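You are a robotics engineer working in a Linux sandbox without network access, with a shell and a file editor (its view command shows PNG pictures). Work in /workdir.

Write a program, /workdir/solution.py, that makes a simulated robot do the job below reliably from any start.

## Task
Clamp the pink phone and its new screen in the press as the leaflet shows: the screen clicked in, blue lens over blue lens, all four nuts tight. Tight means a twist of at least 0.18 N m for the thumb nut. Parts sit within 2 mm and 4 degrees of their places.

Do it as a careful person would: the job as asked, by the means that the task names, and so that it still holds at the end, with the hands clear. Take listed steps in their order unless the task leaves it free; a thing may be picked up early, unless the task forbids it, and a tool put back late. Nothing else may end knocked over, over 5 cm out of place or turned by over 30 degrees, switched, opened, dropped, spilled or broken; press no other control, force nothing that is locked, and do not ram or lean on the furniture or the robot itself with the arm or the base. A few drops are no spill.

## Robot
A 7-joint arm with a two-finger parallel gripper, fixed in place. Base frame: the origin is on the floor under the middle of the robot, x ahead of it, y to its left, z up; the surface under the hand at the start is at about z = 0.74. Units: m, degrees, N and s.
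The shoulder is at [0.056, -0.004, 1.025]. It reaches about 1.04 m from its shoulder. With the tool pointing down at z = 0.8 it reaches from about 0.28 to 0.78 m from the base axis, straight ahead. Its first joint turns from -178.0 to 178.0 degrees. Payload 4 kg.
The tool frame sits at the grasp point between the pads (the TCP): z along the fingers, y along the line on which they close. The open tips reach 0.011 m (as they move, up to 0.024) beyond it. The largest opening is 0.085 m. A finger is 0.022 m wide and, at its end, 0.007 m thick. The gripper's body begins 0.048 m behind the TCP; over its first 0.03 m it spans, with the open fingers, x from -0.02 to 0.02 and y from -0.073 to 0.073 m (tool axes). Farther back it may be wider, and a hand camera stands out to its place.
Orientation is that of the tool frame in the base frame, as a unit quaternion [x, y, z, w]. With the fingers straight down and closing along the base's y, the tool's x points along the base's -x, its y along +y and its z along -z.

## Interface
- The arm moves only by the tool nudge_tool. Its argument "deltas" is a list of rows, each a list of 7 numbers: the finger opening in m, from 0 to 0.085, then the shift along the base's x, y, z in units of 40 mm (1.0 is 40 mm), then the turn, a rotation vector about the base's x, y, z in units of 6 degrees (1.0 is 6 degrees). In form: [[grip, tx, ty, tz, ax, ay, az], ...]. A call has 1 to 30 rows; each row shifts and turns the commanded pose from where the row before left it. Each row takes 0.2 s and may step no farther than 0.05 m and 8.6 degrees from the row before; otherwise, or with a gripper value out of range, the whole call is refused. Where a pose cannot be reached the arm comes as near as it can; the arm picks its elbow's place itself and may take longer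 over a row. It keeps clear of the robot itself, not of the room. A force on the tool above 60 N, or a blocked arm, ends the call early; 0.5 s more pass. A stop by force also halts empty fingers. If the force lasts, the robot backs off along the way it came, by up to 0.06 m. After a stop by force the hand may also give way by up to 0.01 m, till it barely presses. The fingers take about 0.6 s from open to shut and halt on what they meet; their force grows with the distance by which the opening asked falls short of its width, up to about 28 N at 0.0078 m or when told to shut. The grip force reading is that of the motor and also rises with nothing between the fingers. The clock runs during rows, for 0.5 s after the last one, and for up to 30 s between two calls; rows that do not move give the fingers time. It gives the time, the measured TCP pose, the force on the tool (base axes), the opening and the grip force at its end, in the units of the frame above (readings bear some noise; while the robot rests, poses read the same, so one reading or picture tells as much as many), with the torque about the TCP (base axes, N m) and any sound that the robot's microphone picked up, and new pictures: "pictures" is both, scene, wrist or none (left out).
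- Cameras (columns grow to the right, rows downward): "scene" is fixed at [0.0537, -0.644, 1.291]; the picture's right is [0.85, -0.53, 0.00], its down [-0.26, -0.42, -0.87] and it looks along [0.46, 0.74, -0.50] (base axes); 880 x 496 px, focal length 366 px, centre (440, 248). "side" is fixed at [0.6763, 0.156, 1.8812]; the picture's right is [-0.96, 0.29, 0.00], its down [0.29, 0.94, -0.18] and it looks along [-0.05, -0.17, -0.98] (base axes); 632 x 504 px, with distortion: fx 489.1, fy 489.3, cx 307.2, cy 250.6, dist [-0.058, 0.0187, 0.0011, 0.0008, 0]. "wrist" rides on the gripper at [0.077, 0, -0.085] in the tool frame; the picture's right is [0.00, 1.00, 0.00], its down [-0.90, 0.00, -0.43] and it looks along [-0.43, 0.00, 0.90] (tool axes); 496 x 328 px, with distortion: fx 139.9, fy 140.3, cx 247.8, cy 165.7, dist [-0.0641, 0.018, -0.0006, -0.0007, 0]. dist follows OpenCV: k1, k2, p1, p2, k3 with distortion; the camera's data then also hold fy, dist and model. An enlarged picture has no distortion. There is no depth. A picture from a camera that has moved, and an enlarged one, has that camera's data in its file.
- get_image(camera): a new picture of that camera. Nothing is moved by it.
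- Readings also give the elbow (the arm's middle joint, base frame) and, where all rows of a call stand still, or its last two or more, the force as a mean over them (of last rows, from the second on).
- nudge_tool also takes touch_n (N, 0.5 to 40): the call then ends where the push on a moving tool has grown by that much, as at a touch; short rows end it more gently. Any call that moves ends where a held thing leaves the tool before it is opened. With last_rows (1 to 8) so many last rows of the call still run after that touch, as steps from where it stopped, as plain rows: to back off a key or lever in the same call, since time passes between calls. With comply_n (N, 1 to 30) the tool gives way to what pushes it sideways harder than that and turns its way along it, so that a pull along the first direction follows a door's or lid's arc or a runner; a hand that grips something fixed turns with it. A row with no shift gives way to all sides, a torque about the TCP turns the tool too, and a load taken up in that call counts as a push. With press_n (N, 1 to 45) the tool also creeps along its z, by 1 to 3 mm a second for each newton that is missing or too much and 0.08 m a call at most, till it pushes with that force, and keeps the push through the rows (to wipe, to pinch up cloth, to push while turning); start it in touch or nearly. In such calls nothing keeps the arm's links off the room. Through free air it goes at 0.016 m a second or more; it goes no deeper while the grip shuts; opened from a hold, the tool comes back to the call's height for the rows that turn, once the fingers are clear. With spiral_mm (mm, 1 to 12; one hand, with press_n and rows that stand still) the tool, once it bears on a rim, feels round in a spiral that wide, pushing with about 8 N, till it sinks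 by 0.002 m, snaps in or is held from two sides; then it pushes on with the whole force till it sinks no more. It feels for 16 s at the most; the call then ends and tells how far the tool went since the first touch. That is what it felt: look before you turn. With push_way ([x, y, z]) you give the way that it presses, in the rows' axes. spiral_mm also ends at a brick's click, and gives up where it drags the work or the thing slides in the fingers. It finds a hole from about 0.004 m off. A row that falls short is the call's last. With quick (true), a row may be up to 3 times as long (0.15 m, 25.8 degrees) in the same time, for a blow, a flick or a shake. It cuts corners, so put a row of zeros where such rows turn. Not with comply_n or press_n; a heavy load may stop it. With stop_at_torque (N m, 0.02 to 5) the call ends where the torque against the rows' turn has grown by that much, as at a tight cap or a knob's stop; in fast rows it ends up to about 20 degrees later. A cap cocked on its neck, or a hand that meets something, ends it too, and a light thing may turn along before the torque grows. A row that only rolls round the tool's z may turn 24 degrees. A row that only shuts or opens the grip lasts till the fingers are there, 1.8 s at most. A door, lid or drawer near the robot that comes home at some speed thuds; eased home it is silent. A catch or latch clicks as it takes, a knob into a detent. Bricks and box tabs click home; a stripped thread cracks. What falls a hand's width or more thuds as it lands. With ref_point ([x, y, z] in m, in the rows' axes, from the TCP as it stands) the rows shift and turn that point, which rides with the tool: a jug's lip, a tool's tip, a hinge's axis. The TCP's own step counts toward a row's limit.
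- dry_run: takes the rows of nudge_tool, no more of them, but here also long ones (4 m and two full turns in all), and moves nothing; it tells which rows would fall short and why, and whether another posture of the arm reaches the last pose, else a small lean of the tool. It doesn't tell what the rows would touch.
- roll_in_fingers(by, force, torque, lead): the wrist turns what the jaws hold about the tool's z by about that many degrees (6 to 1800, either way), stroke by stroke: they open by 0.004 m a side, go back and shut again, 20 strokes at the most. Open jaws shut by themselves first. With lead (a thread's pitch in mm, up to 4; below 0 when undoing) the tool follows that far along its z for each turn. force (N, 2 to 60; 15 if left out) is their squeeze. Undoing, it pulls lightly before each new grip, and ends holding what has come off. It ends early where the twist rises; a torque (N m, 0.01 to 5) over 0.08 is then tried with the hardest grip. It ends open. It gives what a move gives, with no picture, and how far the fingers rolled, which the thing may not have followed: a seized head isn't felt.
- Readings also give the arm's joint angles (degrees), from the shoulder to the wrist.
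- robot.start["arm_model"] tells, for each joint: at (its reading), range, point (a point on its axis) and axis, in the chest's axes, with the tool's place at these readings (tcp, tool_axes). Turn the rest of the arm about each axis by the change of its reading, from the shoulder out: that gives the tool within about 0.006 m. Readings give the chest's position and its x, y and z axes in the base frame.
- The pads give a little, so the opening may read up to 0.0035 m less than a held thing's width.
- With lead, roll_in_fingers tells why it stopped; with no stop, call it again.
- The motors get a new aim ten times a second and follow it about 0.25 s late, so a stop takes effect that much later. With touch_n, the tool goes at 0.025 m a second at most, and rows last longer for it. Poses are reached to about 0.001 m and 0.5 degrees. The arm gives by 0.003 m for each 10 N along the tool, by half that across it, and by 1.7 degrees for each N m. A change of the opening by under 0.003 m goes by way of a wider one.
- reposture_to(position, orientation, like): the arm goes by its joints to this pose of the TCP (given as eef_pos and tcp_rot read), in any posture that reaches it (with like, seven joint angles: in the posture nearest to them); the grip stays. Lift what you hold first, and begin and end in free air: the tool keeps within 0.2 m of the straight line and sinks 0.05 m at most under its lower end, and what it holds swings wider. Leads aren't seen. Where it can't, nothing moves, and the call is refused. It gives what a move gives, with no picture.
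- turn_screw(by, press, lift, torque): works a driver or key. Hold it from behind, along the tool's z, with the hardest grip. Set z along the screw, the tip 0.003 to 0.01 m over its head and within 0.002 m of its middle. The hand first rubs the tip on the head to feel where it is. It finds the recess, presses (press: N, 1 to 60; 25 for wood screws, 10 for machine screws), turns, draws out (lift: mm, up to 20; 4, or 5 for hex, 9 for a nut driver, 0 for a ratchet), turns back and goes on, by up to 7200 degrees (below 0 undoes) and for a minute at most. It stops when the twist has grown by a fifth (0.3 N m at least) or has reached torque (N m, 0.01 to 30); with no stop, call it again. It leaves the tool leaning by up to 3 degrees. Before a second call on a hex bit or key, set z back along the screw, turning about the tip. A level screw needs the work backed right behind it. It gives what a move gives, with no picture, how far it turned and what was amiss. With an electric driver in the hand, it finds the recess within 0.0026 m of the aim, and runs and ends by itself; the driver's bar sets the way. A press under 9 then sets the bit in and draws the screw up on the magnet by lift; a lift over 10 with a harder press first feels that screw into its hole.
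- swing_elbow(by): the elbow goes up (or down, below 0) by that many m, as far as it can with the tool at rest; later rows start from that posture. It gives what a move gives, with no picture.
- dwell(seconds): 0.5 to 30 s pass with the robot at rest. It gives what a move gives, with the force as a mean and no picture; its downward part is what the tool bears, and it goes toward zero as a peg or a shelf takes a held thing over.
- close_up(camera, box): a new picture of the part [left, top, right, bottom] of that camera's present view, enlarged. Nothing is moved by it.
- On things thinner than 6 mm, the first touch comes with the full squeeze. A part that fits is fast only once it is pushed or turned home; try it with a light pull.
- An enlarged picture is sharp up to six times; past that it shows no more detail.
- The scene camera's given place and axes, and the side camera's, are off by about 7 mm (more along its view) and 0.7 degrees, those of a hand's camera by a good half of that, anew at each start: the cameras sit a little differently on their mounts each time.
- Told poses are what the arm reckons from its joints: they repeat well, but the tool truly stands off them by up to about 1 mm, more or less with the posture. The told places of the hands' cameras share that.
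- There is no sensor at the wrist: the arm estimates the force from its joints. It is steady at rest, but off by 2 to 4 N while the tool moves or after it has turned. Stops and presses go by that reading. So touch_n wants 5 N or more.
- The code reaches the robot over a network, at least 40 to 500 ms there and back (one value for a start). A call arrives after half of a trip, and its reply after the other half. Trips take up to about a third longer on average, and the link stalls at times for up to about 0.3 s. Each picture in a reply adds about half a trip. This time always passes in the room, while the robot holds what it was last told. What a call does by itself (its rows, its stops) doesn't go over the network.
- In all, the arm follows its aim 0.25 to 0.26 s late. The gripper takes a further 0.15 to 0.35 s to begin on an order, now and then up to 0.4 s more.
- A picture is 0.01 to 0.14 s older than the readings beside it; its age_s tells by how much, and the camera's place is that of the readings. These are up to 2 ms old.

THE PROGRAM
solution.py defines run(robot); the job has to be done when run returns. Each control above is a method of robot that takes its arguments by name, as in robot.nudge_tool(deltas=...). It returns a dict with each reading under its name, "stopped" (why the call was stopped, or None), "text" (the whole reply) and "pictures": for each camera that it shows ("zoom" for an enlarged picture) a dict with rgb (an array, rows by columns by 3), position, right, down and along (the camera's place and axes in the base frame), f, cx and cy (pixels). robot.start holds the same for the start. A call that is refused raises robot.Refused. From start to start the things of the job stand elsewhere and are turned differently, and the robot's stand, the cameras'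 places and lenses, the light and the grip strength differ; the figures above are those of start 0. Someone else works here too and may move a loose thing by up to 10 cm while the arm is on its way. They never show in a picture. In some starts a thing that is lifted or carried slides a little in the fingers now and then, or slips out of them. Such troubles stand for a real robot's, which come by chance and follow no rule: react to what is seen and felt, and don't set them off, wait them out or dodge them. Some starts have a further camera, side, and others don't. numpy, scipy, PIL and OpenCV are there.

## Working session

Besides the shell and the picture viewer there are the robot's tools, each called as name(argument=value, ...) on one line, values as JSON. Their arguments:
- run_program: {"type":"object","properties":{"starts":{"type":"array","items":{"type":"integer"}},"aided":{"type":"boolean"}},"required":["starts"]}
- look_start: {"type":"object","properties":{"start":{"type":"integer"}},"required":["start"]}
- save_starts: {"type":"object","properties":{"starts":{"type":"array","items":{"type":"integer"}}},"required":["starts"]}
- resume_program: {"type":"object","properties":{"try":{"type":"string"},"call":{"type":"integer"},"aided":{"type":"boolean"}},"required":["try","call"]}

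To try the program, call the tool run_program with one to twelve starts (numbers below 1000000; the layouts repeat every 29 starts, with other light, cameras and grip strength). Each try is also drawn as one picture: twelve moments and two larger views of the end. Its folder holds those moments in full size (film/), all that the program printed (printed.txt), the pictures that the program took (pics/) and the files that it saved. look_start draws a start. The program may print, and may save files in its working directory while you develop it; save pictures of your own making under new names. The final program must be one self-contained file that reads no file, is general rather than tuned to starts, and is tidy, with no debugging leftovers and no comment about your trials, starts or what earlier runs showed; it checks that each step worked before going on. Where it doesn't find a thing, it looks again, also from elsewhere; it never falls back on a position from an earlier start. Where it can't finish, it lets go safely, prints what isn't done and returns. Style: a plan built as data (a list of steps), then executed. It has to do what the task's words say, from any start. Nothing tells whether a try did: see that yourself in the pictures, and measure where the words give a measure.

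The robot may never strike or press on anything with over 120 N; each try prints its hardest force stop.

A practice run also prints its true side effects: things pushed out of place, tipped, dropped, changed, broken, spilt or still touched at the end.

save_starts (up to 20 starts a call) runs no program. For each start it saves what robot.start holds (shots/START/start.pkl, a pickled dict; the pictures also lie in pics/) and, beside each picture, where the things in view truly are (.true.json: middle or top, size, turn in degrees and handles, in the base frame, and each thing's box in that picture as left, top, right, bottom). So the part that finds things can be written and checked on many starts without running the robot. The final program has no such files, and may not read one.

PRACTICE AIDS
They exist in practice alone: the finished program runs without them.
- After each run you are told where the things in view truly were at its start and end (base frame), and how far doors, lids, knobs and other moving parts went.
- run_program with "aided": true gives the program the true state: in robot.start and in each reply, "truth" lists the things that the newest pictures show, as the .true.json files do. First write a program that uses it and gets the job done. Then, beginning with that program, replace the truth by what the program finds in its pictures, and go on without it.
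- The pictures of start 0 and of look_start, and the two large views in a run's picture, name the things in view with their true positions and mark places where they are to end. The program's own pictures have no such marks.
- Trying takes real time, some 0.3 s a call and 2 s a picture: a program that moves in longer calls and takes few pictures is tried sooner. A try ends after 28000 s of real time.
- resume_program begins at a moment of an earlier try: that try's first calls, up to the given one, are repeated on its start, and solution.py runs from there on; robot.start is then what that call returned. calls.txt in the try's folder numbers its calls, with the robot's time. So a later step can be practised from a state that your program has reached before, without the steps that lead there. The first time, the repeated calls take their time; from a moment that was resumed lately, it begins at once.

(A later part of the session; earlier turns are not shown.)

run_program(starts=[41,42,43,58,59,60,61,62,63,64,65,66], aided=true)

```text
start 41: the program ran to its end; ended at 2741 s after 1720 calls; force stops 0; side effects: none; picture: runs/026_start41/film.png
truly, at the start (base frame, m): end stop middle [0.679, -0.309, 0.752], turned 73.0 degrees; end stop middle [0.548, 0.476, 0.752], turned 31.0 degrees; silicone bed middle [0.548, 0.319, 0.754], turned -90.0 degrees; pink phone body middle [0.636, 0.319, 0.755], turned -90.0 degrees; pressing pad middle [0.453, -0.108, 0.754], turned -107.0 degrees; pressure plate middle [0.537, -0.134, 0.755], turned -107.0 degrees; cross bar middle [0.6, -0.154, 0.756], turned -107.0 degrees; cross bar middle [0.645, -0.168, 0.756], turned -107.0 degrees; white phone screen middle [0.724, 0.319, 0.752], turned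 -90.0 degrees; thumb nut middle [0.379, 0.214, 0.747], turned -92.0 degrees; thumb nut middle [0.542, 0.089, 0.747], turned -113.0 degrees; thumb nut middle [0.749, -0.1, 0.747], turned 104.0 degrees; thumb nut middle [0.751, 0.193, 0.747], turned 105.0 degrees; phone parts board middle [0.636, 0.319, 0.745], turned -90.0 degrees
truly, at the end (base frame, m): end stop middle [0.64, 0.142, 0.766], turned 91.0 degrees; end stop middle [0.64, -0.002, 0.766], turned -90.0 degrees; silicone bed middle [0.641, 0.07, 0.756], turned -90.0 degrees; pink phone body middle [0.641, 0.07, 0.763], turned -90.0 degrees; pressing pad middle [0.641, 0.07, 0.771], turned -90.0 degrees; pressure plate middle [0.641, 0.07, 0.779], turned -90.0 degrees; cross bar middle [0.64, 0.034, 0.788], turned 180.0 degrees; cross bar middle [0.639, 0.106, 0.788], turned -180.0 degrees; white phone screen middle [0.641, 0.07, 0.767], turned -90.0 degrees; thumb nut middle [0.687, 0.034, 0.8], turned 55.0 degrees; thumb nut middle [0.593, 0.106, 0.8], turned 74.0 degrees; thumb nut middle [0.593, 0.034, 0.8], turned -45.0 degrees; thumb nut middle [0.687, 0.106, 0.8], turned -63.0 degrees; press parts board middle [0.537, -0.134, 0.745], turned -107.0 degrees; screen press leaflet middle [0.889, 0.07, 0.873], turned -90.0 degrees; phone parts board middle [0.636, 0.319, 0.745], turned -90.0 degrees
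DONE
real 3670s cpu 51s

start 42: the program ran to its end; ended at 3205 s after 1885 calls; force stops 0; side effects: none; picture: runs/026_start42/film.png
truly, at the start (base frame, m): end stop middle [0.74, -0.366, 0.752], turned 160.0 degrees; end stop middle [0.874, 0.45, 0.752], turned 15.0 degrees; silicone bed middle [0.462, 0.279, 0.754], turned -62.0 degrees; pink phone body middle [0.54, 0.32, 0.755], turned -62.0 degrees; pressing pad middle [0.542, -0.173, 0.754], turned -89.0 degrees; pressure plate middle [0.63, -0.172, 0.755], turned -89.0 degrees; cross bar middle [0.696, -0.171, 0.756], turned -89.0 degrees; cross bar middle [0.744, -0.17, 0.756], turned -89.0 degrees; white phone screen middle [0.618, 0.36, 0.752], turned -62.0 degrees; thumb nut middle [0.37, 0.038, 0.747], turned 121.0 degrees; thumb nut middle [0.741, 0.099, 0.747], turned 170.0 degrees; thumb nut middle [0.546, 0.019, 0.747], turned -167.0 degrees; thumb nut middle [0.742, 0.014, 0.747], turned -79.0 degrees; press parts board middle [0.63, -0.172, 0.745], turned -89.0 degrees
truly, at the end (base frame, m): end stop middle [0.64, -0.002, 0.766], turned -91.0 degrees; end stop middle [0.64, 0.142, 0.766], turned 90.0 degrees; silicone bed middle [0.64, 0.07, 0.756], turned -90.0 degrees; pink phone body middle [0.64, 0.07, 0.763], turned -90.0 degrees; pressing pad middle [0.641, 0.07, 0.771], turned 90.0 degrees; pressure plate middle [0.641, 0.071, 0.779], turned -90.0 degrees; cross bar middle [0.639, 0.034, 0.788], turned -1.0 degrees; cross bar middle [0.64, 0.105, 0.788], turned 0.0 degrees; white phone screen middle [0.64, 0.07, 0.767], turned -90.0 degrees; thumb nut middle [0.687, 0.034, 0.8], turned -31.0 degrees; thumb nut middle [0.687, 0.106, 0.8],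 turned -11.0 degrees; thumb nut middle [0.593, 0.106, 0.8], turned 59.0 degrees; thumb nut middle [0.593, 0.034, 0.8], turned 147.0 degrees; press parts board middle [0.63, -0.172, 0.745], turned -89.0 degrees; screen press leaflet middle [0.889, 0.07, 0.873], turned -90.0 degrees; phone parts board middle [0.54, 0.32, 0.745], turned -62.0 degrees
truly, parts that move: light switch rocker turns from -7 (shut) to 7 (open) degrees: 7 at the start, 7 to 7 on the way, 7 at the end
@340 lay on the plate: the pressure plate does not lie in the fingers as expected
@397 lay on the plate: the pressure plate does not lie in the fingers as expected
DONE
real 4473s cpu 152s

start 43: the program ran to its end; ended at 918 s after 504 calls; force stops 0; side effects: none; picture: runs/026_start43/film.png
truly, at the start (base frame, m): end stop middle [0.617, -0.203, 0.752], turned -2.0 degrees; end stop middle [0.711, 0.571, 0.752], turned -67.0 degrees; silicone bed middle [0.475, 0.372, 0.754], turned -84.0 degrees; pink phone body middle [0.563, 0.381, 0.755], turned -84.0 degrees; pressing pad middle [0.456, -0.029, 0.754], turned -96.0 degrees; pressure plate middle [0.544, -0.039, 0.755], turned -96.0 degrees; cross bar middle [0.609, -0.047, 0.756], turned -96.0 degrees; cross bar middle [0.657, -0.052, 0.756], turned -96.0 degrees; white phone screen middle [0.65, 0.391, 0.752], turned -84.0 degrees; thumb nut middle [0.537, 0.54, 0.747], turned 156.0 degrees; thumb nut middle [0.415, 0.16, 0.747], turned 134.0 degrees; thumb nut middle [0.735, 0.189, 0.747], turned 11.0 degrees; thumb nut middle [0.728, 0.108, 0.747], turned 108.0 degrees; press parts board middle [0.544, -0.039, 0.745], turned -96.0 degrees
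truly, at the end (base frame, m): end stop middle [0.582, -0.263, 0.757], turned -176.0 degrees; end stop middle [0.711, 0.571, 0.752], turned -67.0 degrees; silicone bed middle [0.475, 0.372, 0.754], turned -84.0 degrees; pink phone body middle [0.563, 0.381, 0.755], turned -84.0 degrees; pressing pad middle [0.456, -0.029, 0.754], turned -96.0 degrees; pressure plate middle [0.544, -0.039, 0.755], turned -96.0 degrees; cross bar middle [0.609, -0.047, 0.756], turned -96.0 degrees; cross bar middle [0.657, -0.052, 0.756], turned -96.0 degrees; white phone screen middle [0.65, 0.391, 0.752], turned -84.0 degrees; thumb nut middle [0.537, 0.54, 0.747], turned 156.0 degrees; thumb nut middle [0.415, 0.16, 0.747], turned 134.0 degrees; thumb nut middle [0.735, 0.189, 0.747], turned 11.0 degrees; thumb nut middle [0.728, 0.108, 0.747], turned 108.0 degrees; phone parts board middle [0.563, 0.381, 0.745], turned -84.0 degrees
@265 set the first end stop: the spot for the end stop is not as it was seen
@409 set the first end stop: the arm stopped short (out of reach)
@433 set the first end stop: the arm stopped short (out of reach)
@457 set the first end stop: the arm stopped short (out of reach)
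@481 set the first end stop: the arm stopped short (out of reach)
FAILED at 1
real 2330s cpu 985s

start 58: the program ran to its end; ended at 3131 s after 1866 calls; force stops 0; side effects: none; picture: runs/026_start58/film.png
truly, at the start (base frame, m): end stop middle [0.837, -0.378, 0.752], turned -176.0 degrees; end stop middle [0.651, 0.386, 0.752], turned 97.0 degrees; silicone bed middle [0.478, 0.146, 0.754], turned -74.0 degrees; pink phone body middle [0.563, 0.17, 0.755], turned -74.0 degrees; pressing pad middle [0.539, -0.3, 0.754], turned -88.0 degrees; pressure plate middle [0.627, -0.297, 0.755], turned -88.0 degrees; cross bar middle [0.693, -0.295, 0.756], turned -88.0 degrees; cross bar middle [0.741, -0.293, 0.756], turned -88.0 degrees; white phone screen middle [0.647, 0.195, 0.752], turned -74.0 degrees; thumb nut middle [0.748, 0.015, 0.747], turned 57.0 degrees; thumb nut middle [0.451, -0.18, 0.747], turned -130.0 degrees; thumb nut middle [0.76, 0.089, 0.747], turned 87.0 degrees; thumb nut middle [0.732, -0.159, 0.747], turned -105.0 degrees; phone parts board middle [0.563, 0.17, 0.745], turned -74.0 degrees
truly, at the end (base frame, m): end stop middle [0.641, 0.042, 0.766], turned 91.0 degrees; end stop middle [0.64, -0.102, 0.766], turned -90.0 degrees; silicone bed middle [0.641, -0.031, 0.756], turned 90.0 degrees; pink phone body middle [0.641, -0.03, 0.763], turned -90.0 degrees; pressing pad middle [0.641, -0.031, 0.771], turned -90.0 degrees; pressure plate middle [0.641, -0.031, 0.779], turned -90.0 degrees; cross bar middle [0.641, -0.066, 0.788], turned 0.0 degrees; cross bar middle [0.64, 0.006, 0.788], turned 0.0 degrees; white phone screen middle [0.641, -0.03, 0.767], turned -90.0 degrees; thumb nut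 middle [0.593, 0.006, 0.8], turned 43.0 degrees; thumb nut middle [0.687, -0.066, 0.8], turned 75.0 degrees; thumb nut middle [0.687, 0.006, 0.8], turned -138.0 degrees; thumb nut middle [0.593, -0.066, 0.8], turned 75.0 degrees; phone parts board middle [0.563, 0.17, 0.745], turned -74.0 degrees; press parts board middle [0.627, -0.297, 0.745], turned -88.0 degrees; screen press leaflet middle [0.889, -0.03, 0.873], turned -90.0 degrees
truly, parts that move: light switch rocker turns from -7 (shut) to 7 (open) degrees: 7 at the start, 7 to 7 on the way, 7 at the end
DONE
real 4299s cpu 79s

start 59: the program ran to its end; ended at 3493 s after 1978 calls; force stops 0; side effects: none; picture: runs/026_start59/film.png
truly, at the start (base frame, m): end stop middle [0.815, -0.103, 0.752], turned 171.0 degrees; end stop middle [0.634, 0.558, 0.752], turned -48.0 degrees; silicone bed middle [0.551, 0.394, 0.754], turned -90.0 degrees; pink phone body middle [0.639, 0.393, 0.755], turned -90.0 degrees; pressing pad middle [0.542, -0.065, 0.754], turned -90.0 degrees; pressure plate middle [0.63, -0.065, 0.755], turned -90.0 degrees; cross bar middle [0.696, -0.065, 0.756], turned -90.0 degrees; cross bar middle [0.744, -0.065, 0.756], turned -90.0 degrees; white phone screen middle [0.727, 0.393, 0.752], turned -90.0 degrees; thumb nut middle [0.549, 0.16, 0.747], turned 134.0 degrees; thumb nut middle [0.351, 0.104, 0.747], turned 108.0 degrees; thumb nut middle [0.523, 0.078, 0.747], turned 38.0 degrees; thumb nut middle [0.513, 0.25, 0.747], turned 32.0 degrees; press parts board middle [0.63, -0.065, 0.745], turned -90.0 degrees; phone parts board middle [0.639, 0.393, 0.745], turned -90.0 degrees
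truly, at the end (base frame, m): end stop middle [0.64, 0.099, 0.766], turned -91.0 degrees; end stop middle [0.64, 0.242, 0.766], turned 90.0 degrees; silicone bed middle [0.641, 0.171, 0.756], turned -90.0 degrees; pink phone body middle [0.641, 0.171, 0.763], turned -90.0 degrees; pressing pad middle [0.641, 0.171, 0.771], turned 90.0 degrees; pressure plate middle [0.641, 0.171, 0.779], turned -90.0 degrees; cross bar middle [0.64, 0.134, 0.788], turned 0.0 degrees; cross bar middle [0.64, 0.206, 0.788], turned 0.0 degrees; white phone screen middle [0.641, 0.171, 0.767], turned -90.0 degrees; thumb nut middle [0.593, 0.134, 0.8], turned -32.0 degrees; thumb nut middle [0.687, 0.134, 0.8], turned -108.0 degrees; thumb nut middle [0.593, 0.206, 0.8], turned -77.0 degrees; thumb nut middle [0.687, 0.206, 0.8], turned -111.0 degrees; press parts board middle [0.63, -0.065, 0.745], turned -90.0 degrees
@379 lay on the plate: the pressure plate does not lie in the fingers as expected
DONE
real 5110s cpu 231s

start 60: the program ran to its end; ended at 1990 s after 1216 calls; force stops 0; side effects: none; picture: runs/026_start60/film.png
truly, at the start (base frame, m): end stop middle [0.386, -0.019, 0.752], turned 19.0 degrees; end stop middle [0.767, 0.48, 0.752], turned 119.0 degrees; silicone bed middle [0.475, 0.424, 0.754], turned -90.0 degrees; pink phone body middle [0.563, 0.423, 0.755], turned -90.0 degrees; pressing pad middle [0.548, -0.087, 0.754], turned -95.0 degrees; pressure plate middle [0.636, -0.095, 0.755], turned -95.0 degrees; cross bar middle [0.701, -0.101, 0.756], turned -95.0 degrees; cross bar middle [0.749, -0.105, 0.756], turned -95.0 degrees; white phone screen middle [0.651, 0.423, 0.752], turned -90.0 degrees; thumb nut middle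 [0.555, 0.206, 0.747], turned 125.0 degrees; thumb nut middle [0.405, 0.129, 0.747], turned 162.0 degrees; thumb nut middle [0.753, 0.141, 0.747], turned -50.0 degrees; thumb nut middle [0.461, 0.211, 0.747], turned 96.0 degrees; phone parts board middle [0.563, 0.423, 0.745], turned -90.0 degrees
truly, at the end (base frame, m): end stop middle [0.64, 0.099, 0.766], turned -91.0 degrees; end stop middle [0.64, 0.242, 0.766], turned 90.0 degrees; silicone bed middle [0.641, 0.171, 0.757], turned -90.0 degrees; pink phone body middle [0.641, 0.171, 0.764], turned -90.0 degrees; pressing pad middle [0.64, 0.171, 0.772], turned 90.0 degrees; pressure plate middle [0.641, 0.171, 0.78], turned 90.0 degrees; cross bar middle [0.639, 0.135, 0.789], turned 0.0 degrees; cross bar middle [0.71, 0.093, 0.769], turned -24.0 degrees; white phone screen middle [0.641, 0.171, 0.768], turned -90.0 degrees; thumb nut middle [0.555, 0.206, 0.747], turned 125.0 degrees; thumb nut middle [0.405, 0.129, 0.747], turned 162.0 degrees; thumb nut middle [0.753, 0.141, 0.747], turned -50.0 degrees; thumb nut middle [0.461, 0.211, 0.747], turned 96.0 degrees; phone parts board middle [0.559, 0.423, 0.745], turned -90.0 degrees
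@174 set the second end stop: the end stop has slid too far in the fingers
@490 lay on the plate: the pressure plate does not lie in the fingers as expected
@536 lay on the plate: the pressure plate is not where it was seen
@637 lay on the plate: the pressure plate is not where it was seen
@690 lay on the plate: the pressure plate is not where it was seen
@752 lay on the plate: the pressure plate is not in the fingers
@980 set the second bar: the cross bar is not where it was seen
@1067 set the second bar: the cross bar is not where it was seen
@1104 set the second bar: the cross bar cannot be reached
@1141 set the second bar: the cross bar cannot be reached
@1178 set the second bar: the cross bar cannot be reached
FAILED at 9
real 2903s cpu 797s

start 61: the program ran to its end; ended at 3456 s after 1934 calls; force stops 0; side effects: none; picture: runs/026_start61/film.png
truly, at the start (base frame, m): end stop middle [0.541, -0.467, 0.752], turned -5.0 degrees; end stop middle [0.904, 0.267, 0.752], turned 155.0 degrees; silicone bed middle [0.542, 0.193, 0.754], turned -91.0 degrees; pink phone body middle [0.63, 0.191, 0.755], turned -91.0 degrees; pressing pad middle [0.514, -0.279, 0.754], turned -92.0 degrees; pressure plate middle [0.602, -0.283, 0.755], turned -92.0 degrees; cross bar middle [0.668, -0.285, 0.756], turned -92.0 degrees; cross bar middle [0.716, -0.287, 0.756], turned -92.0 degrees; white phone screen middle [0.718, 0.189, 0.752], turned -91.0 degrees; thumb nut middle [0.461, -0.125, 0.747], turned -109.0 degrees; thumb nut middle [0.727, -0.148, 0.747], turned 108.0 degrees; thumb nut middle [0.446, 0.204, 0.747], turned -177.0 degrees; thumb nut middle [0.523, -0.068, 0.747], turned 131.0 degrees; phone parts board middle [0.63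, 0.191, 0.745], turned -91.0 degrees
truly, at the end (base frame, m): end stop middle [0.64, -0.101, 0.766], turned -90.0 degrees; end stop middle [0.64, 0.042, 0.766], turned 90.0 degrees; silicone bed middle [0.641, -0.029, 0.756], turned 90.0 degrees; pink phone body middle [0.641, -0.03, 0.763], turned -90.0 degrees; pressing pad middle [0.641, -0.03, 0.771], turned -90.0 degrees; pressure plate middle [0.641, -0.029, 0.779], turned -90.0 degrees; cross bar middle [0.641, -0.065, 0.788], turned 0.0 degrees; cross bar middle [0.641, 0.006, 0.788], turned 0.0 degrees; white phone screen middle [0.641, -0.03, 0.767], turned -90.0 degrees; thumb nut middle [0.687, -0.066, 0.8], turned 82.0 degrees; thumb nut middle [0.687, 0.006, 0.8], turned -62.0 degrees; thumb nut middle [0.593, 0.006, 0.8], turned 13.0 degrees; thumb nut middle [0.593, -0.066, 0.8], turned -33.0 degrees; phone parts board middle [0.63, 0.191, 0.745], turned -91.0 degrees; screen press leaflet middle [0.887, -0.048, 0.873], turned -90.0 degrees; press parts board middle [0.602, -0.283, 0.745], turned -92.0 degrees
truly, parts that move: light switch rocker turns from -7 (shut) to 7 (open) degrees: 7 at the start, 7 to 7 on the way, 7 at the end
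DONE
real 4503s cpu 173s

start 62: the program ran to its end; ended at 3558 s after 2121 calls; force stops 0; side effects: none; picture: runs/026_start62/film.png
truly, at the start (base frame, m): end stop middle [0.752, -0.161, 0.752], turned -140.0 degrees; end stop middle [0.707, 0.62, 0.752], turned -86.0 degrees; silicone bed middle [0.538, 0.487, 0.754], turned -104.0 degrees; pink phone body middle [0.623, 0.466, 0.755], turned -104.0 degrees; pressing pad middle [0.541, -0.015, 0.754], turned -87.0 degrees; pressure plate middle [0.629, -0.011, 0.755], turned -87.0 degrees; cross bar middle [0.695, -0.008, 0.756], turned -87.0 degrees; cross bar middle [0.743, -0.006, 0.756], turned -87.0 degrees; white phone screen middle [0.709, 0.445, 0.752], turned -104.0 degrees; thumb nut middle [0.753, 0.241, 0.747], turned -94.0 degrees; thumb nut middle [0.524, 0.238, 0.747], turned -77.0 degrees; thumb nut middle [0.458, 0.148, 0.747], turned -91.0 degrees; thumb nut middle [0.545, -0.157, 0.747], turned 136.0 degrees; press parts board middle [0.629, -0.011, 0.745], turned -87.0 degrees
truly, at the end (base frame, m): end stop middle [0.64, 0.149, 0.766], turned -89.0 degrees; end stop middle [0.639, 0.292, 0.766], turned 90.0 degrees; silicone bed middle [0.64, 0.22, 0.756], turned -90.0 degrees; pink phone body middle [0.639, 0.221, 0.763], turned -90.0 degrees; pressing pad middle [0.64, 0.22, 0.771], turned 90.0 degrees; pressure plate middle [0.64, 0.22, 0.779], turned 90.0 degrees; cross bar middle [0.639, 0.184, 0.788], turned 0.0 degrees; cross bar middle [0.639, 0.256, 0.788], turned 0.0 degrees; white phone screen middle [0.639, 0.221, 0.767], turned -90.0 degrees; thumb nut middle [0.687, 0.256, 0.8], turned 146.0 degrees; thumb nut middle [0.593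, 0.184, 0.8], turned 102.0 degrees; thumb nut middle [0.687, 0.184, 0.8], turned 122.0 degrees; thumb nut middle [0.593, 0.256, 0.8], turned 14.0 degrees; press parts board middle [0.629, -0.011, 0.745], turned -87.0 degrees
@231 lay in the bed: the silicone bed is not in the fingers
@503 lay on the plate: the pressure plate does not lie in the fingers as expected
DONE
real 4966s cpu 297s

start 63: the program ran to its end; ended at 3421 s after 1895 calls; force stops 0; side effects: none; picture: runs/026_start63/film.png
truly, at the start (base frame, m): end stop middle [0.684, -0.318, 0.752], turned -7.0 degrees; end stop middle [0.863, 0.437, 0.752], turned 143.0 degrees; silicone bed middle [0.529, 0.365, 0.754], turned -86.0 degrees; pink phone body middle [0.617, 0.371, 0.755], turned -86.0 degrees; pressing pad middle [0.499, -0.146, 0.754], turned -78.0 degrees; pressure plate middle [0.585, -0.127, 0.755], turned -78.0 degrees; cross bar middle [0.65, -0.113, 0.756], turned -78.0 degrees; cross bar middle [0.697, -0.103, 0.756], turned -78.0 degrees; white phone screen middle [0.704, 0.377, 0.752], turned -86.0 degrees; thumb nut middle [0.435, 0.026, 0.747], turned -86.0 degrees; thumb nut middle [0.457, 0.129, 0.747], turned 80.0 degrees; thumb nut middle [0.412, 0.139, 0.747], turned 3.0 degrees; thumb nut middle [0.746, 0.182, 0.747], turned -15.0 degrees; press parts board middle [0.585, -0.127, 0.745], turned -78.0 degrees
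truly, at the end (base frame, m): end stop middle [0.64, 0.049, 0.766], turned -90.0 degrees; end stop middle [0.64, 0.192, 0.766], turned 90.0 degrees; silicone bed middle [0.64, 0.121, 0.756], turned -90.0 degrees; pink phone body middle [0.639, 0.121, 0.763], turned -90.0 degrees; pressing pad middle [0.639, 0.12, 0.771], turned 90.0 degrees; pressure plate middle [0.64, 0.121, 0.779], turned 90.0 degrees; cross bar middle [0.64, 0.084, 0.788], turned -1.0 degrees; cross bar middle [0.64, 0.156, 0.788], turned 0.0 degrees; white phone screen middle [0.639, 0.121, 0.767], turned -90.0 degrees; thumb nut middle [0.687, 0.084, 0.8], turned 147.0 degrees; thumb nut middle [0.593, 0.084, 0.8], turned -124.0 degrees; thumb nut middle [0.593, 0.156, 0.8], turned -109.0 degrees; thumb nut middle [0.687, 0.156, 0.8], turned 116.0 degrees; press parts board middle [0.585, -0.127, 0.745], turned -78.0 degrees; screen press leaflet middle [0.882, 0.104, 0.873], turned -90.0 degrees
truly, parts that move: light switch rocker turns from -7 (shut) to 7 (open) degrees: 7 at the start, 7 to 7 on the way, 7 at the end
@325 lay on the plate: the pressure plate does not lie in the fingers as expected
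@375 lay on the plate: the pressure plate is not in the fingers
@460 lay on the plate: the pressure plate is not where it was seen
DONE
real 4724s cpu 192s

start 64: the program ran to its end; ended at 3217 s after 1912 calls; force stops 0; side effects: none; picture: runs/026_start64/film.png
truly, at the start (base frame, m): end stop middle [0.328, -0.077, 0.752], turned 8.0 degrees; end stop middle [0.723, 0.557, 0.752], turned -43.0 degrees; silicone bed middle [0.46, 0.34, 0.754], turned -104.0 degrees; pink phone body middle [0.545, 0.319, 0.755], turned -104.0 degrees; pressing pad middle [0.541, -0.186, 0.754], turned -96.0 degrees; pressure plate middle [0.629, -0.194, 0.755], turned -96.0 degrees; cross bar middle [0.695, -0.201, 0.756], turned -96.0 degrees; cross bar middle [0.742, -0.205, 0.756], turned -96.0 degrees; white phone screen middle [0.631, 0.298, 0.752], turned -104.0 degrees; thumb nut middle [0.532, 0.009, 0.747], turned -13.0 degrees; thumb nut middle [0.535, 0.063, 0.747], turned 139.0 degrees; thumb nut middle [0.413, 0.138, 0.747], turned -103.0 degrees; thumb nut middle [0.429, -0.132, 0.747], turned -156.0 degrees; press parts board middle [0.629, -0.194, 0.745], turned -96.0 degrees
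truly, at the end (base frame, m): end stop middle [0.64, -0.002, 0.766], turned -90.0 degrees; end stop middle [0.64, 0.142, 0.766], turned 91.0 degrees; silicone bed middle [0.641, 0.069, 0.756], turned -90.0 degrees; pink phone body middle [0.64, 0.07, 0.763], turned -90.0 degrees; pressing pad middle [0.641, 0.07, 0.771], turned 90.0 degrees; pressure plate middle [0.641, 0.07, 0.779], turned -90.0 degrees; cross bar middle [0.64, 0.034, 0.788], turned 0.0 degrees; cross bar middle [0.64, 0.106, 0.788], turned 0.0 degrees; white phone screen middle [0.64, 0.07, 0.767], turned -90.0 degrees; thumb nut middle [0.593, 0.034, 0.8], turned 164.0 degrees; thumb nut middle [0.687, 0.106, 0.8], turned -24.0 degrees; thumb nut middle [0.687, 0.034, 0.8], turned 76.0 degrees; thumb nut middle [0.593, 0.106, 0.8], turned 87.0 degrees; press parts board middle [0.629, -0.194, 0.745], turned -96.0 degrees; screen press leaflet middle [0.833, 0.163, 0.873], turned -87.0 degrees; phone parts board middle [0.545, 0.319, 0.745], turned -104.0 degrees
truly, parts that move: light switch rocker turns from -7 (shut) to 7 (open) degrees: 7 at the start, 7 to 7 on the way, 7 at the end
@424 lay on the plate: the pressure plate does not lie in the fingers as expected
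DONE
real 4265s cpu 135s

start 65: the program ran to its end; ended at 3108 s after 1915 calls; force stops 0; side effects: none; picture: runs/026_start65/film.png
truly, at the start (base frame, m): end stop middle [0.782, -0.198, 0.752], turned 178.0 degrees; end stop middle [0.713, 0.57, 0.752], turned 2.0 degrees; silicone bed middle [0.497, 0.405, 0.754], turned -93.0 degrees; pink phone body middle [0.585, 0.4, 0.755], turned -93.0 degrees; pressing pad middle [0.484, -0.085, 0.754], turned -91.0 degrees; pressure plate middle [0.572, -0.087, 0.755], turned -91.0 degrees; cross bar middle [0.638, -0.088, 0.756], turned -91.0 degrees; cross bar middle [0.686, -0.089, 0.756], turned -91.0 degrees; white phone screen middle [0.673, 0.396, 0.752], turned -93.0 degrees; thumb nut middle [0.396, 0.085, 0.747], turned -74.0 degrees; thumb nut middle [0.519, 0.169, 0.747], turned -49.0 degrees; thumb nut middle [0.743, 0.25, 0.747], turned -103.0 degrees; thumb nut middle [0.716, 0.039, 0.747], turned -142.0 degrees; press parts board middle [0.572, -0.087, 0.745], turned -91.0 degrees
truly, at the end (base frame, m): end stop middle [0.64, 0.099, 0.766], turned -91.0 degrees; end stop middle [0.64, 0.242, 0.766], turned 90.0 degrees; silicone bed middle [0.64, 0.171, 0.756], turned -90.0 degrees; pink phone body middle [0.64, 0.171, 0.763], turned -90.0 degrees; pressing pad middle [0.64, 0.17, 0.771], turned 90.0 degrees; pressure plate middle [0.641, 0.171, 0.779], turned -90.0 degrees; cross bar middle [0.639, 0.134, 0.788], turned -1.0 degrees; cross bar middle [0.64, 0.206, 0.788], turned 0.0 degrees; white phone screen middle [0.64, 0.171, 0.767], turned -90.0 degrees; thumb nut middle [0.687, 0.134, 0.8], turned 136.0 degrees; thumb nut middle [0.593, 0.206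, 0.8], turned -163.0 degrees; thumb nut middle [0.687, 0.206, 0.8], turned 116.0 degrees; thumb nut middle [0.593, 0.134, 0.8], turned 89.0 degrees; press parts board middle [0.572, -0.087, 0.745], turned -91.0 degrees; screen press leaflet middle [0.88, 0.168, 0.873], turned -91.0 degrees
@381 lay on the plate: the pressure plate does not lie in the fingers as expected
@438 lay on the plate: the pressure plate does not lie in the fingers as expected
DONE
real 4292s cpu 171s

start 66: the program ran to its end; ended at 4277 s after 1983 calls; force stops 0; side effects: none; picture: runs/026_start66/film.png
truly, at the start (base frame, m): end stop middle [0.703, -0.26, 0.752], turned -44.0 degrees; end stop middle [0.655, 0.543, 0.752], turned -58.0 degrees; silicone bed middle [0.541, 0.382, 0.754], turned -83.0 degrees; pink phone body middle [0.628, 0.392, 0.755], turned -83.0 degrees; pressing pad middle [0.544, -0.063, 0.754], turned -97.0 degrees; pressure plate middle [0.631, -0.074, 0.755], turned -97.0 degrees; cross bar middle [0.697, -0.082, 0.756], turned -97.0 degrees; cross bar middle [0.744, -0.088, 0.756], turned -97.0 degrees; white phone screen middle [0.716, 0.402, 0.752], turned -83.0 degrees; thumb nut middle [0.452, 0.492, 0.747], turned 30.0 degrees; thumb nut middle [0.486, 0.164, 0.747], turned -34.0 degrees; thumb nut middle [0.417, 0.367, 0.747], turned 167.0 degrees; thumb nut middle [0.456, 0.047, 0.747], turned 106.0 degrees
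truly, at the end (base frame, m): end stop middle [0.64, 0.099, 0.766], turned -91.0 degrees; end stop middle [0.547, 0.218, 0.757], turned 157.0 degrees; silicone bed middle [0.541, 0.382, 0.754], turned -83.0 degrees; pink phone body middle [0.628, 0.392, 0.755], turned -83.0 degrees; pressing pad middle [0.544, -0.063, 0.754], turned -97.0 degrees; pressure plate middle [0.631, -0.074, 0.755], turned -97.0 degrees; cross bar middle [0.697, -0.082, 0.756], turned -97.0 degrees; cross bar middle [0.744, -0.088, 0.756], turned -97.0 degrees; white phone screen middle [0.716, 0.402, 0.752], turned -83.0 degrees; thumb nut middle [0.452, 0.492, 0.747], turned 30.0 degrees; thumb nut middle [0.486, 0.164, 0.747], turned -34.0 degrees; thumb nut middle [0.417, 0.367, 0.747], turned 167.0 degrees; thumb nut middle [0.456, 0.047, 0.747], turned 106.0 degrees; phone parts board middle [0.628, 0.392, 0.745], turned -83.0 degrees
@557 set the second end stop: the end stop cannot be taken upright
@647 set the second end stop: the end stop is not where it was seen
@1100 set the second end stop: the end stop cannot be taken upright
@1538 set the second end stop: the end stop cannot be taken upright
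@1960 set the second end stop: the end stop cannot be taken upright
FAILED at 2
real 7693s cpu 3925s
```

```bash
cd /workdir/dev; sed -n '/^== 10/,/^== 11/p' ../runs/026_start41/trace.txt | cut -c1-210 | head -70
```

```text
== 10 screw on nut 1
 > pick <thumb nut [377.5 213.3 754.9] yaw 21.0 tilt 0.0 q 1.00*1.00> <grip h0 l0.0 t0.0 a0.0>
363 nudge delta=1 t=510.0 p=[0.6397,0.1055,0.845] F=[0.2,0.8,-1.6] w=0.0393 j=[7,49,-7,69,6,63,-14]  
364 nudge delta=9 t=512.5 p=[0.3772,0.2131,0.8198] F=[1.5,1.0,-0.8] w=0.0393 j=[26,30,-11,116,11,34,-24]  
365 nudge delta=1 t=513.3 p=[0.3776,0.2132,0.8057] F=[0.3,1.0,1.3] w=0.0393 j=[26,32,-11,117,11,32,-24]  
366 nudge delta=1 t=514.0 p=[0.3776,0.2132,0.8062] F=[0.7,1.1,1.0] w=0.0393 j=[26,32,-11,117,11,32,-24]  
 > locate <thumb nut [377.5 213.3 754.9] yaw 21.0 tilt 0.0 q 1.00*1.00>
367 close_up [201, 143, 291, 202]
   m077 remeasure thumb nut fit=1.00 all=1.00 looks=1.00 d=[ 0.8 -0.3  0.4] r=[-0.   0.  -8.3] true-seen=[ 0.6  0.7 -1.3] tilt 0
368 nudge delta=2 t=515.2 p=[0.3784,0.2131,0.8012] F=[-0.1,1.9,-0.1] w=0.0393 j=[27,33,-9,117,9,31,-29]  
369 nudge delta=9 touch=10 t=517.6 p=[0.3787,0.2126,0.7674] F=[-0.3,-0.6,0.9] w=0.0393 j=[28,37,-7,118,10,25,-30]  
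370 nudge delta=1 touch=10 t=518.4 p=[0.3787,0.2126,0.7676] F=[0.5,0.1,0.1] w=0.0393 j=[28,37,-7,118,10,25,-30]  
371 nudge delta=3 t=520.6 p=[0.3789,0.2134,0.7679] F=[0.7,0.6,-0.6] w=0.0245 j=[28,37,-7,118,10,26,-30]  
372 nudge delta=4 t=522.0 p=[0.3782,0.2135,0.7974] F=[0.4,0.2,-3.4] w=0.0245 j=[28,33,-8,117,9,30,-30]  
 < pick True
373 nudge delta=3 t=523.3 p=[0.3786,0.2133,0.8552] F=[0.6,1.4,-2.6] w=0.0245 j=[26,26,-10,114,7,40,-28]  
374 nudge delta=14 t=526.8 p=[0.6868,0.0327,0.8547] F=[0.0,0.0,-2.2] w=0.0245 j=[0,53,-6,59,5,68,-6]  
375 nudge delta=1 t=527.6 p=[0.6867,0.033,0.8522] F=[0.4,0.2,-1.2] w=0.0245 j=[0,53,-6,59,5,68,-6]  
376 nudge delta=1 t=528.3 p=[0.6867,0.033,0.8521] F=[0.0,0.2,-1.3] w=0.0245 j=[0,53,-6,59,5,68,-6]  
 > line_up [[36.  47.  59.2] 90.0] 0.0268
377 nudge delta=1 t=529.1 p=[0.6867,0.033,0.8521] F=[0.1,0.2,-1.4] w=0.0245 j=[0,53,-6,59,5,68,-6]  
378 close_up [138, 125, 306, 237]
   m078 look_in_hand thumb nut fit=0.75 all=0.85 looks=1.00 d=[-0.5 -1.2 -0. ] r=[-0.  -0.  -0.1] true-seen=[-0.   0.4 -1.5] tilt 1
   m079 look_in_hand thumb nut fit=0.75 all=0.85 looks=1.00 d=[-0.6 -1.2 -0. ] r=[-0.  -0.  -0.1] true-seen=[ 0.   0.4 -1.5] tilt 1
   m080 look_in_hand press fit=0.20 all=1.00 looks=1.00 d=[-0.2 -0.1  0.5] r=[ 0.  0. -0.] 
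 < line_up [[687.1  33.3 826.1] -0.1]
 > line_up [[36.  47.  59.2] 90.0] 0.0118
379 nudge delta=2 t=530.4 p=[0.6866,0.0327,0.8368] F=[1.5,0.2,-0.6] w=0.0245 j=[0,54,-6,60,5,66,-6]  
380 close_up [129, 126, 310, 246]
   m081 look_in_hand thumb nut fit=0.75 all=0.85 looks=1.00 d=[-0.2 -0.6  0.2] r=[-0.  -0.  -0.1] true-seen=[ 0.2  0.4 -1.1] tilt 1
   m082 look_in_hand thumb nut fit=0.78 all=0.86 looks=1.00 d=[-0.2 -0.6  0.2] r=[-0.  -0.  -0.1] true-seen=[ 0.1  0.4 -1.1] tilt 1
   m083 look_in_hand press fit=0.20 all=1.00 looks=1.00 d=[-0.2 -0.   0.3] r=[0. 0. 0.] 
 < line_up [[687.1  33.3 826. ] 0.0]
381 nudge delta=1 touch=10 t=531.5 p=[0.6867,0.0329,0.8343] F=[-0.5,-0.1,-0.1] w=0.0245 j=[0,55,-6,59,5,67,-5]  
382 nudge delta=1 t=532.3 p=[0.6876,0.033,0.8341] F=[-1.6,0.3,-0.4] w=0.0245 j=[0,54,-6,60,5,66,-6]  
383 nudge delta=1 t=533.0 p=[0.6868,0.0334,0.8344] F=[-0.7,0.5,-0.3] w=0.0245 j=[0,54,-6,60,5,66,-6]  
384 nudge delta=13 touch=6 t=536.2 p=[0.6875,0.0341,0.8274] F=[0.7,-0.1,0.9] w=0.024 j=[0,55,-6,60,5,65,-6] row 13: TOUCH 
385 nudge delta=6 touch=6 t=538.0 p=[0.6875,0.0341,0.8274] F=[0.7,0.4,-0.1] w=0.024 j=[0,55,-6,60,5,65,-6] row 6: TOUCH 
 > let_go
386 nudge delta=3 t=539.6 p=[0.6874,0.0332,0.8273] F=[-0.7,0.0,-1.5] w=0.0352 j=[0,55,-6,60,5,65,-6]  
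387 nudge delta=4 t=541.0 p=[0.6869,0.0329,0.8621] F=[0.2,0.6,-2.0] w=0.0352 j=[0,53,-6,58,5,70,-5]  
 > seen_at <thumb nut [686.9  34.5 814.5] yaw 0.1 tilt 0.2 q 0.00*1.00> [[686.5  33.7 813.2] -90.1]
388 close_up [204, 147, 286, 201]
   m084 remeasure thumb nut fit=1.00 all=1.00 looks=1.00 d=[-0.4 -0.8 -0.3] r=[ 0.   0.4 -8.8] true-seen=[ 0.4  0.3 -1.2] tilt 0
 < seen_at True
389 nudge delta=1 t=542.5 p=[0.6868,0.0329,0.862] F=[0.7,0.4,-2.0] w=0.0393 j=[0,53,-6,58,5,70,-5]  
390 nudge delta=5 t=544.0 p=[0.6859,0.0337,0.854] F=[0.7,0.3,-2.2] w=0.0393 j=[-2,54,-12,58,10,69,21]  
391 nudge delta=1 t=544.8 p=[0.6865,0.0338,0.8444] F=[0.3,0.1,-0.7] w=0.0393 j=[-2,54,-12,59,10,68,21]  
392 nudge delta=1 t=545.6 p=[0.6863,0.0338,0.8442] F=[0.2,0.4,-0.8] w=0.0393 j=[-2,54,-12,59,10,68,21]  
393 nudge delta=7 touch=10 t=547.6 p=[0.686,0.0341,0.8247] F=[0.3,-0.2,-0.2] w=0.0393 j=[-2,56,-12,60,11,66,21]  
394 nudge delta=1 touch=10 t=548.4 p=[0.6864,0.0342,0.8251] F=[-0.3,-0.4,-0.3] w=0.0393 j=[-2,55,-12,60,11,66,21]  
395 roll_ by=480 lead=1.0 torqu=0.08 t=583.1 p=[0.6871,0.0339,0.8234] F=[-1.1,-0.6,-0.7] w=0.0385 j=[11,56,18,60,-16,67,-84]  {'fingers rolled': 480.0,'strokes': 4}
396 nudge delta=3 t=584.8 p=[0.687,0.0339,0.8234] F=[-1.1,-0.5,-0.5] w=0.0393 j=[11,56,18,60,-16,67,-84]  
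397 nudge delta=2 t=585.9 p=[0.6872,0.0341,0.8554] F=[-0.3,0.0,-0.5] w=0.0393 j=[11,54,18,58,-15,71,-84]  
398 nudge delta=17 t=589.9 p=[0.6871,0.0336,0.855] F=[1.5,0.3,0.4] w=0.0393 j=[-1,53,-9,58,8,69,23]  
399 nudge delta=1 t=590.6 p=[0.687,0.0338,0.8428] F=[0.0,0.7,-0.1] w=0.0393 j=[-1,54,-9,59,8,68,22]  
400 nudge delta=1 t=591.4 p=[0.6869,0.0338,0.8428] F=[-0.8,0.7,-0.5] w=0.0393 j=[-1,54,-9,59,8,68,22]  
401 nudge delta=7 touch=10 t=593.4 p=[0.6868,0.0341,0.8241] F=[-0.1,-1.0,0.6] w=0.0393 j=[-1,55,-8,60,8,65,22]  
402 nudge delta=1 touch=10 t=594.2 p=[0.6869,0.034,0.8246] F=[0.1,0.3,0.1] w=0.0393 j=[-1,55,-9,60,8,65,23]  
403 roll_ by=480 lead=1.0 torqu=0.08 t=629.5 p=[0.687,0.0343,0.8236] F=[0.6,-0.7,-1.0] w=0.0387 j=[11,55,19,61,-18,66,-83]  {'fingers rolled': 480.0,'strokes': 4}
404 nudge delta=3 t=630.7 p=[0.687,0.0343,0.8237] F=[0.7,-0.8,-1.0] w=0.0387 j=[11,55,19,61,-18,66,-83]  
405 nudge delta=2 t=631.8 p=[0.6864,0.034,0.8553] F=[-0.8,0.2,-1.5] w=0.0387 j=[11,53,20,60,-17,70,-84]  
406 nudge delta=17 t=635.8 p=[0.6871,0.0339,0.8544] F=[0.9,-0.8,-0.8] w=0.0387 j=[0,53,-8,59,6,68,24]  
407 nudge delta=1 t=636.7 p=[0.6868,0.0342,0.8417] F=[0.1,-0.2,-1.9] w=0.0387 j=[0,54,-7,60,6,67,24]  
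408 nudge delta=1 t=637.5 p=[0.687,0.0341,0.8409] F=[0.3,-0.3,-1.2] w=0.0387 j=[0,54,-7,60,6,67,24]  
409 nudge delta=6 touch=10 t=639.2 p=[0.687,0.0342,0.8227] F=[0.5,1.1,2.2] w=0.0387 j=[0,55,-7,61,7,64,23]  
410 nudge delta=1 touch=10 t=640.0 p=[0.6872,0.0343,0.8231] F=[-0.6,-0.1,-0.7] w=0.0387 j=[0,55,-7,61,7,64,23]  
411 nudge delta=1 t=640.8 p=[0.686,0.0336,0.8231] F=[-0.4,-0.2,-1.2] w=0.0387 j=[0,55,-7,61,6,64,23]  
412 roll_ by=480 lead=1.0 torqu=0.08 t=675.5 p=[0.6872,0.034,0.8223] F=[-1.8,-0.3,-1.0] w=0.0372 j=[12,56,20,61,-18,66,-83]  {'fingers rolled': 480.0,'strokes': 4}
413 nudge delta=3 t=677.2 p=[0.6872,0.034,0.8223] F=[-2.0,-0.4,-1.0] w=0.0393 j=[12,56,20,61,-18,66,-83]  
```

```bash
cd /workdir/dev; sed -n '/^== 14/,$p' ../runs/026_start41/trace.txt | cut -c1-190 | tail -42; grep -h "^heard" ../runs/026_start*/trace.txt | cut -c1-300
```

```text
1687 nudge delta=2 t=2699.8 p=[0.5928,0.034,0.8548] F=[0.3,1.0,-3.7] w=0.0393 j=[20,43,29,84,-23,59,44]  
1688 nudge delta=5 t=2701.3 p=[0.6863,0.1065,0.8541] F=[-1.3,-0.2,-2.1] w=0.0393 j=[18,55,21,57,-17,71,60]  
1689 nudge delta=1 t=2702.1 p=[0.687,0.1059,0.8375] F=[-0.1,0.7,-2.2] w=0.0393 j=[19,56,22,58,-19,69,61]  
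1690 nudge delta=1 t=2702.9 p=[0.6868,0.1059,0.8374] F=[0.2,0.9,-1.9] w=0.0393 j=[19,56,22,58,-19,69,61]  
1691 nudge delta=7 touch=10 t=2704.9 p=[0.6865,0.1057,0.8188] F=[-0.1,0.2,0.6] w=0.0387 j=[18,57,21,59,-19,67,61]  
1692 nudge delta=1 touch=10 t=2705.7 p=[0.6866,0.1057,0.8192] F=[-0.1,0.0,-0.5] w=0.0387 j=[18,57,21,59,-19,67,61]  
1693 nudge delta=3 t=2707.2 p=[0.6869,0.1057,0.8193] F=[2.0,-0.1,-0.6] w=0.0253 j=[18,57,21,58,-19,68,61]  
1694 nudge delta=3 t=2708.4 p=[0.6868,0.1056,0.8193] F=[-0.2,-1.0,-0.6] w=0.024 j=[19,57,23,58,-21,68,52]  
1695 nudge delta=3 t=2709.6 p=[0.6869,0.1059,0.8193] F=[0.5,-0.9,-0.9] w=0.0253 j=[20,58,25,58,-22,68,44]  
1696 nudge delta=3 t=2711.2 p=[0.6869,0.1059,0.8192] F=[-0.3,-0.3,-1.5] w=0.0393 j=[20,58,25,59,-23,68,43]  
 < twist True
 > twist <thumb nut [686.5  33.7 806.5] yaw 29.9 tilt 0.0 q 0.00*1.00>
1697 nudge delta=2 t=2712.1 p=[0.6865,0.1057,0.8549] F=[-0.2,-0.4,-2.1] w=0.0393 j=[20,55,25,56,-22,72,42]  
1698 nudge delta=3 t=2713.3 p=[0.6869,0.034,0.8551] F=[0.7,1.0,-0.8] w=0.0393 j=[15,54,28,59,-24,72,40]  
1699 nudge delta=1 t=2714.1 p=[0.6863,0.0333,0.8369] F=[0.1,-1.1,-1.1] w=0.0393 j=[15,56,28,60,-24,69,41]  
1700 nudge delta=1 t=2714.9 p=[0.6863,0.0334,0.8367] F=[-0.1,-1.1,-1.8] w=0.0393 j=[15,56,28,60,-24,69,41]  
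1701 nudge delta=6 touch=10 t=2716.6 p=[0.6859,0.0342,0.8191] F=[1.1,0.9,0.9] w=0.0393 j=[14,57,27,61,-24,67,41]  
1702 nudge delta=1 touch=10 t=2717.4 p=[0.686,0.034,0.8192] F=[0.3,0.3,-0.1] w=0.0393 j=[14,57,27,61,-24,67,41]  
1703 nudge delta=3 t=2719.4 p=[0.6861,0.0338,0.8192] F=[0.1,0.1,0.9] w=0.0245 j=[15,57,27,61,-24,67,41]  
1704 nudge delta=3 t=2720.6 p=[0.6868,0.0342,0.8192] F=[0.6,-0.4,-0.5] w=0.0255 j=[15,57,29,62,-26,68,33]  
1705 nudge delta=3 t=2722.1 p=[0.6868,0.0342,0.8192] F=[0.7,-0.2,-0.8] w=0.0395 j=[15,57,29,62,-26,68,32]  
 < twist True
 > twist <thumb nut [592.5  33.8 806.5] yaw 29.9 tilt 0.0 q 0.00*1.00>
1706 nudge delta=2 t=2723.1 p=[0.6864,0.0343,0.8548] F=[0.3,-0.7,-0.2] w=0.0395 j=[15,54,29,60,-25,72,31]  
1707 nudge delta=4 t=2724.5 p=[0.5928,0.0342,0.8559] F=[0.4,-0.3,-0.7] w=0.0395 j=[20,42,28,85,-22,58,44]  
1708 nudge delta=1 t=2725.3 p=[0.5927,0.0336,0.8371] F=[-0.7,0.4,-0.4] w=0.0395 j=[19,44,27,86,-23,56,44]  
1709 nudge delta=1 t=2726.1 p=[0.5925,0.034,0.8372] F=[-1.1,0.5,0.8] w=0.0395 j=[19,44,27,86,-23,56,44]  
1710 nudge delta=7 touch=10 t=2728.0 p=[0.5926,0.0339,0.8187] F=[1.8,-1.2,0.5] w=0.0395 j=[19,46,26,87,-23,53,45]  
1711 nudge delta=1 touch=10 t=2728.8 p=[0.5927,0.0338,0.8188] F=[0.1,0.2,-0.6] w=0.0395 j=[19,46,26,87,-23,53,45]  
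1712 nudge delta=3 t=2730.4 p=[0.5926,0.0339,0.8189] F=[-1.2,0.4,0.5] w=0.024 j=[19,46,26,87,-23,53,45]  
1713 nudge delta=3 t=2731.6 p=[0.5926,0.0339,0.8188] F=[-0.7,0.3,-1.1] w=0.0245 j=[21,46,30,87,-26,54,38]  
1714 nudge delta=3 t=2732.7 p=[0.5923,0.0341,0.818] F=[-0.7,0.1,-1.2] w=0.0255 j=[22,47,32,87,-28,55,29]  
1715 nudge delta=3 t=2734.3 p=[0.5925,0.0343,0.8193] F=[-1.8,0.4,-1.0] w=0.0393 j=[22,47,32,87,-28,55,28]  
 < twist True
== 15 check the screen's click
== 16 take the hand away
1716 nudge delta=1 t=2735.5 p=[0.5927,0.0343,0.8199] F=[-0.4,0.3,-1.2] w=0.0853 j=[22,46,32,87,-28,55,28]  
1717 nudge delta=14 t=2738.9 p=[0.5804,-0.0038,0.9966] F=[-1.1,1.2,-2.0] w=0.0853 j=[7,24,13,86,-9,60,106]  
1718 nudge delta=1 t=2739.7 p=[0.5804,-0.0038,0.9961] F=[-0.7,0.9,-1.3] w=0.0853 j=[7,24,13,86,-9,60,106]  
1719 nudge delta=1 t=2740.4 p=[0.5804,-0.0038,0.9961] F=[-0.7,0.8,-1.1] w=0.0853 j=[7,24,13,86,-9,60,106]  
heard snappopsnappopsnap
1720 close_up [397, 187, 487, 239]
heard snappopsnappopsnap
heard snappopsnappopsnappopsnappopsnappopsnappopsnappopsnappopsnappopsnappopsnappopsnappopsnappopsnappopsnap
heard 
heard snappopsnappopsnappopsnappopsnappopsnappopsnappopsnappopsnappopsnappopsnappopsnappopsnappopsnappopsnappopsnap
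heard snappopsnappopsnappopsnap
heard snap
heard snappopsnappopsnap
heard snappopsnappopsnappopsnappopsnappopsnap
heard snappopsnappopsnappopsnappopsnappopsnappopsnap
heard snappopsnappopsnappopsnappopsnappopsnappopsnappopsnappopsnappopsnappopsnap
heard snappopsnappopsnappopsnappopsnappopsnap
heard 
```

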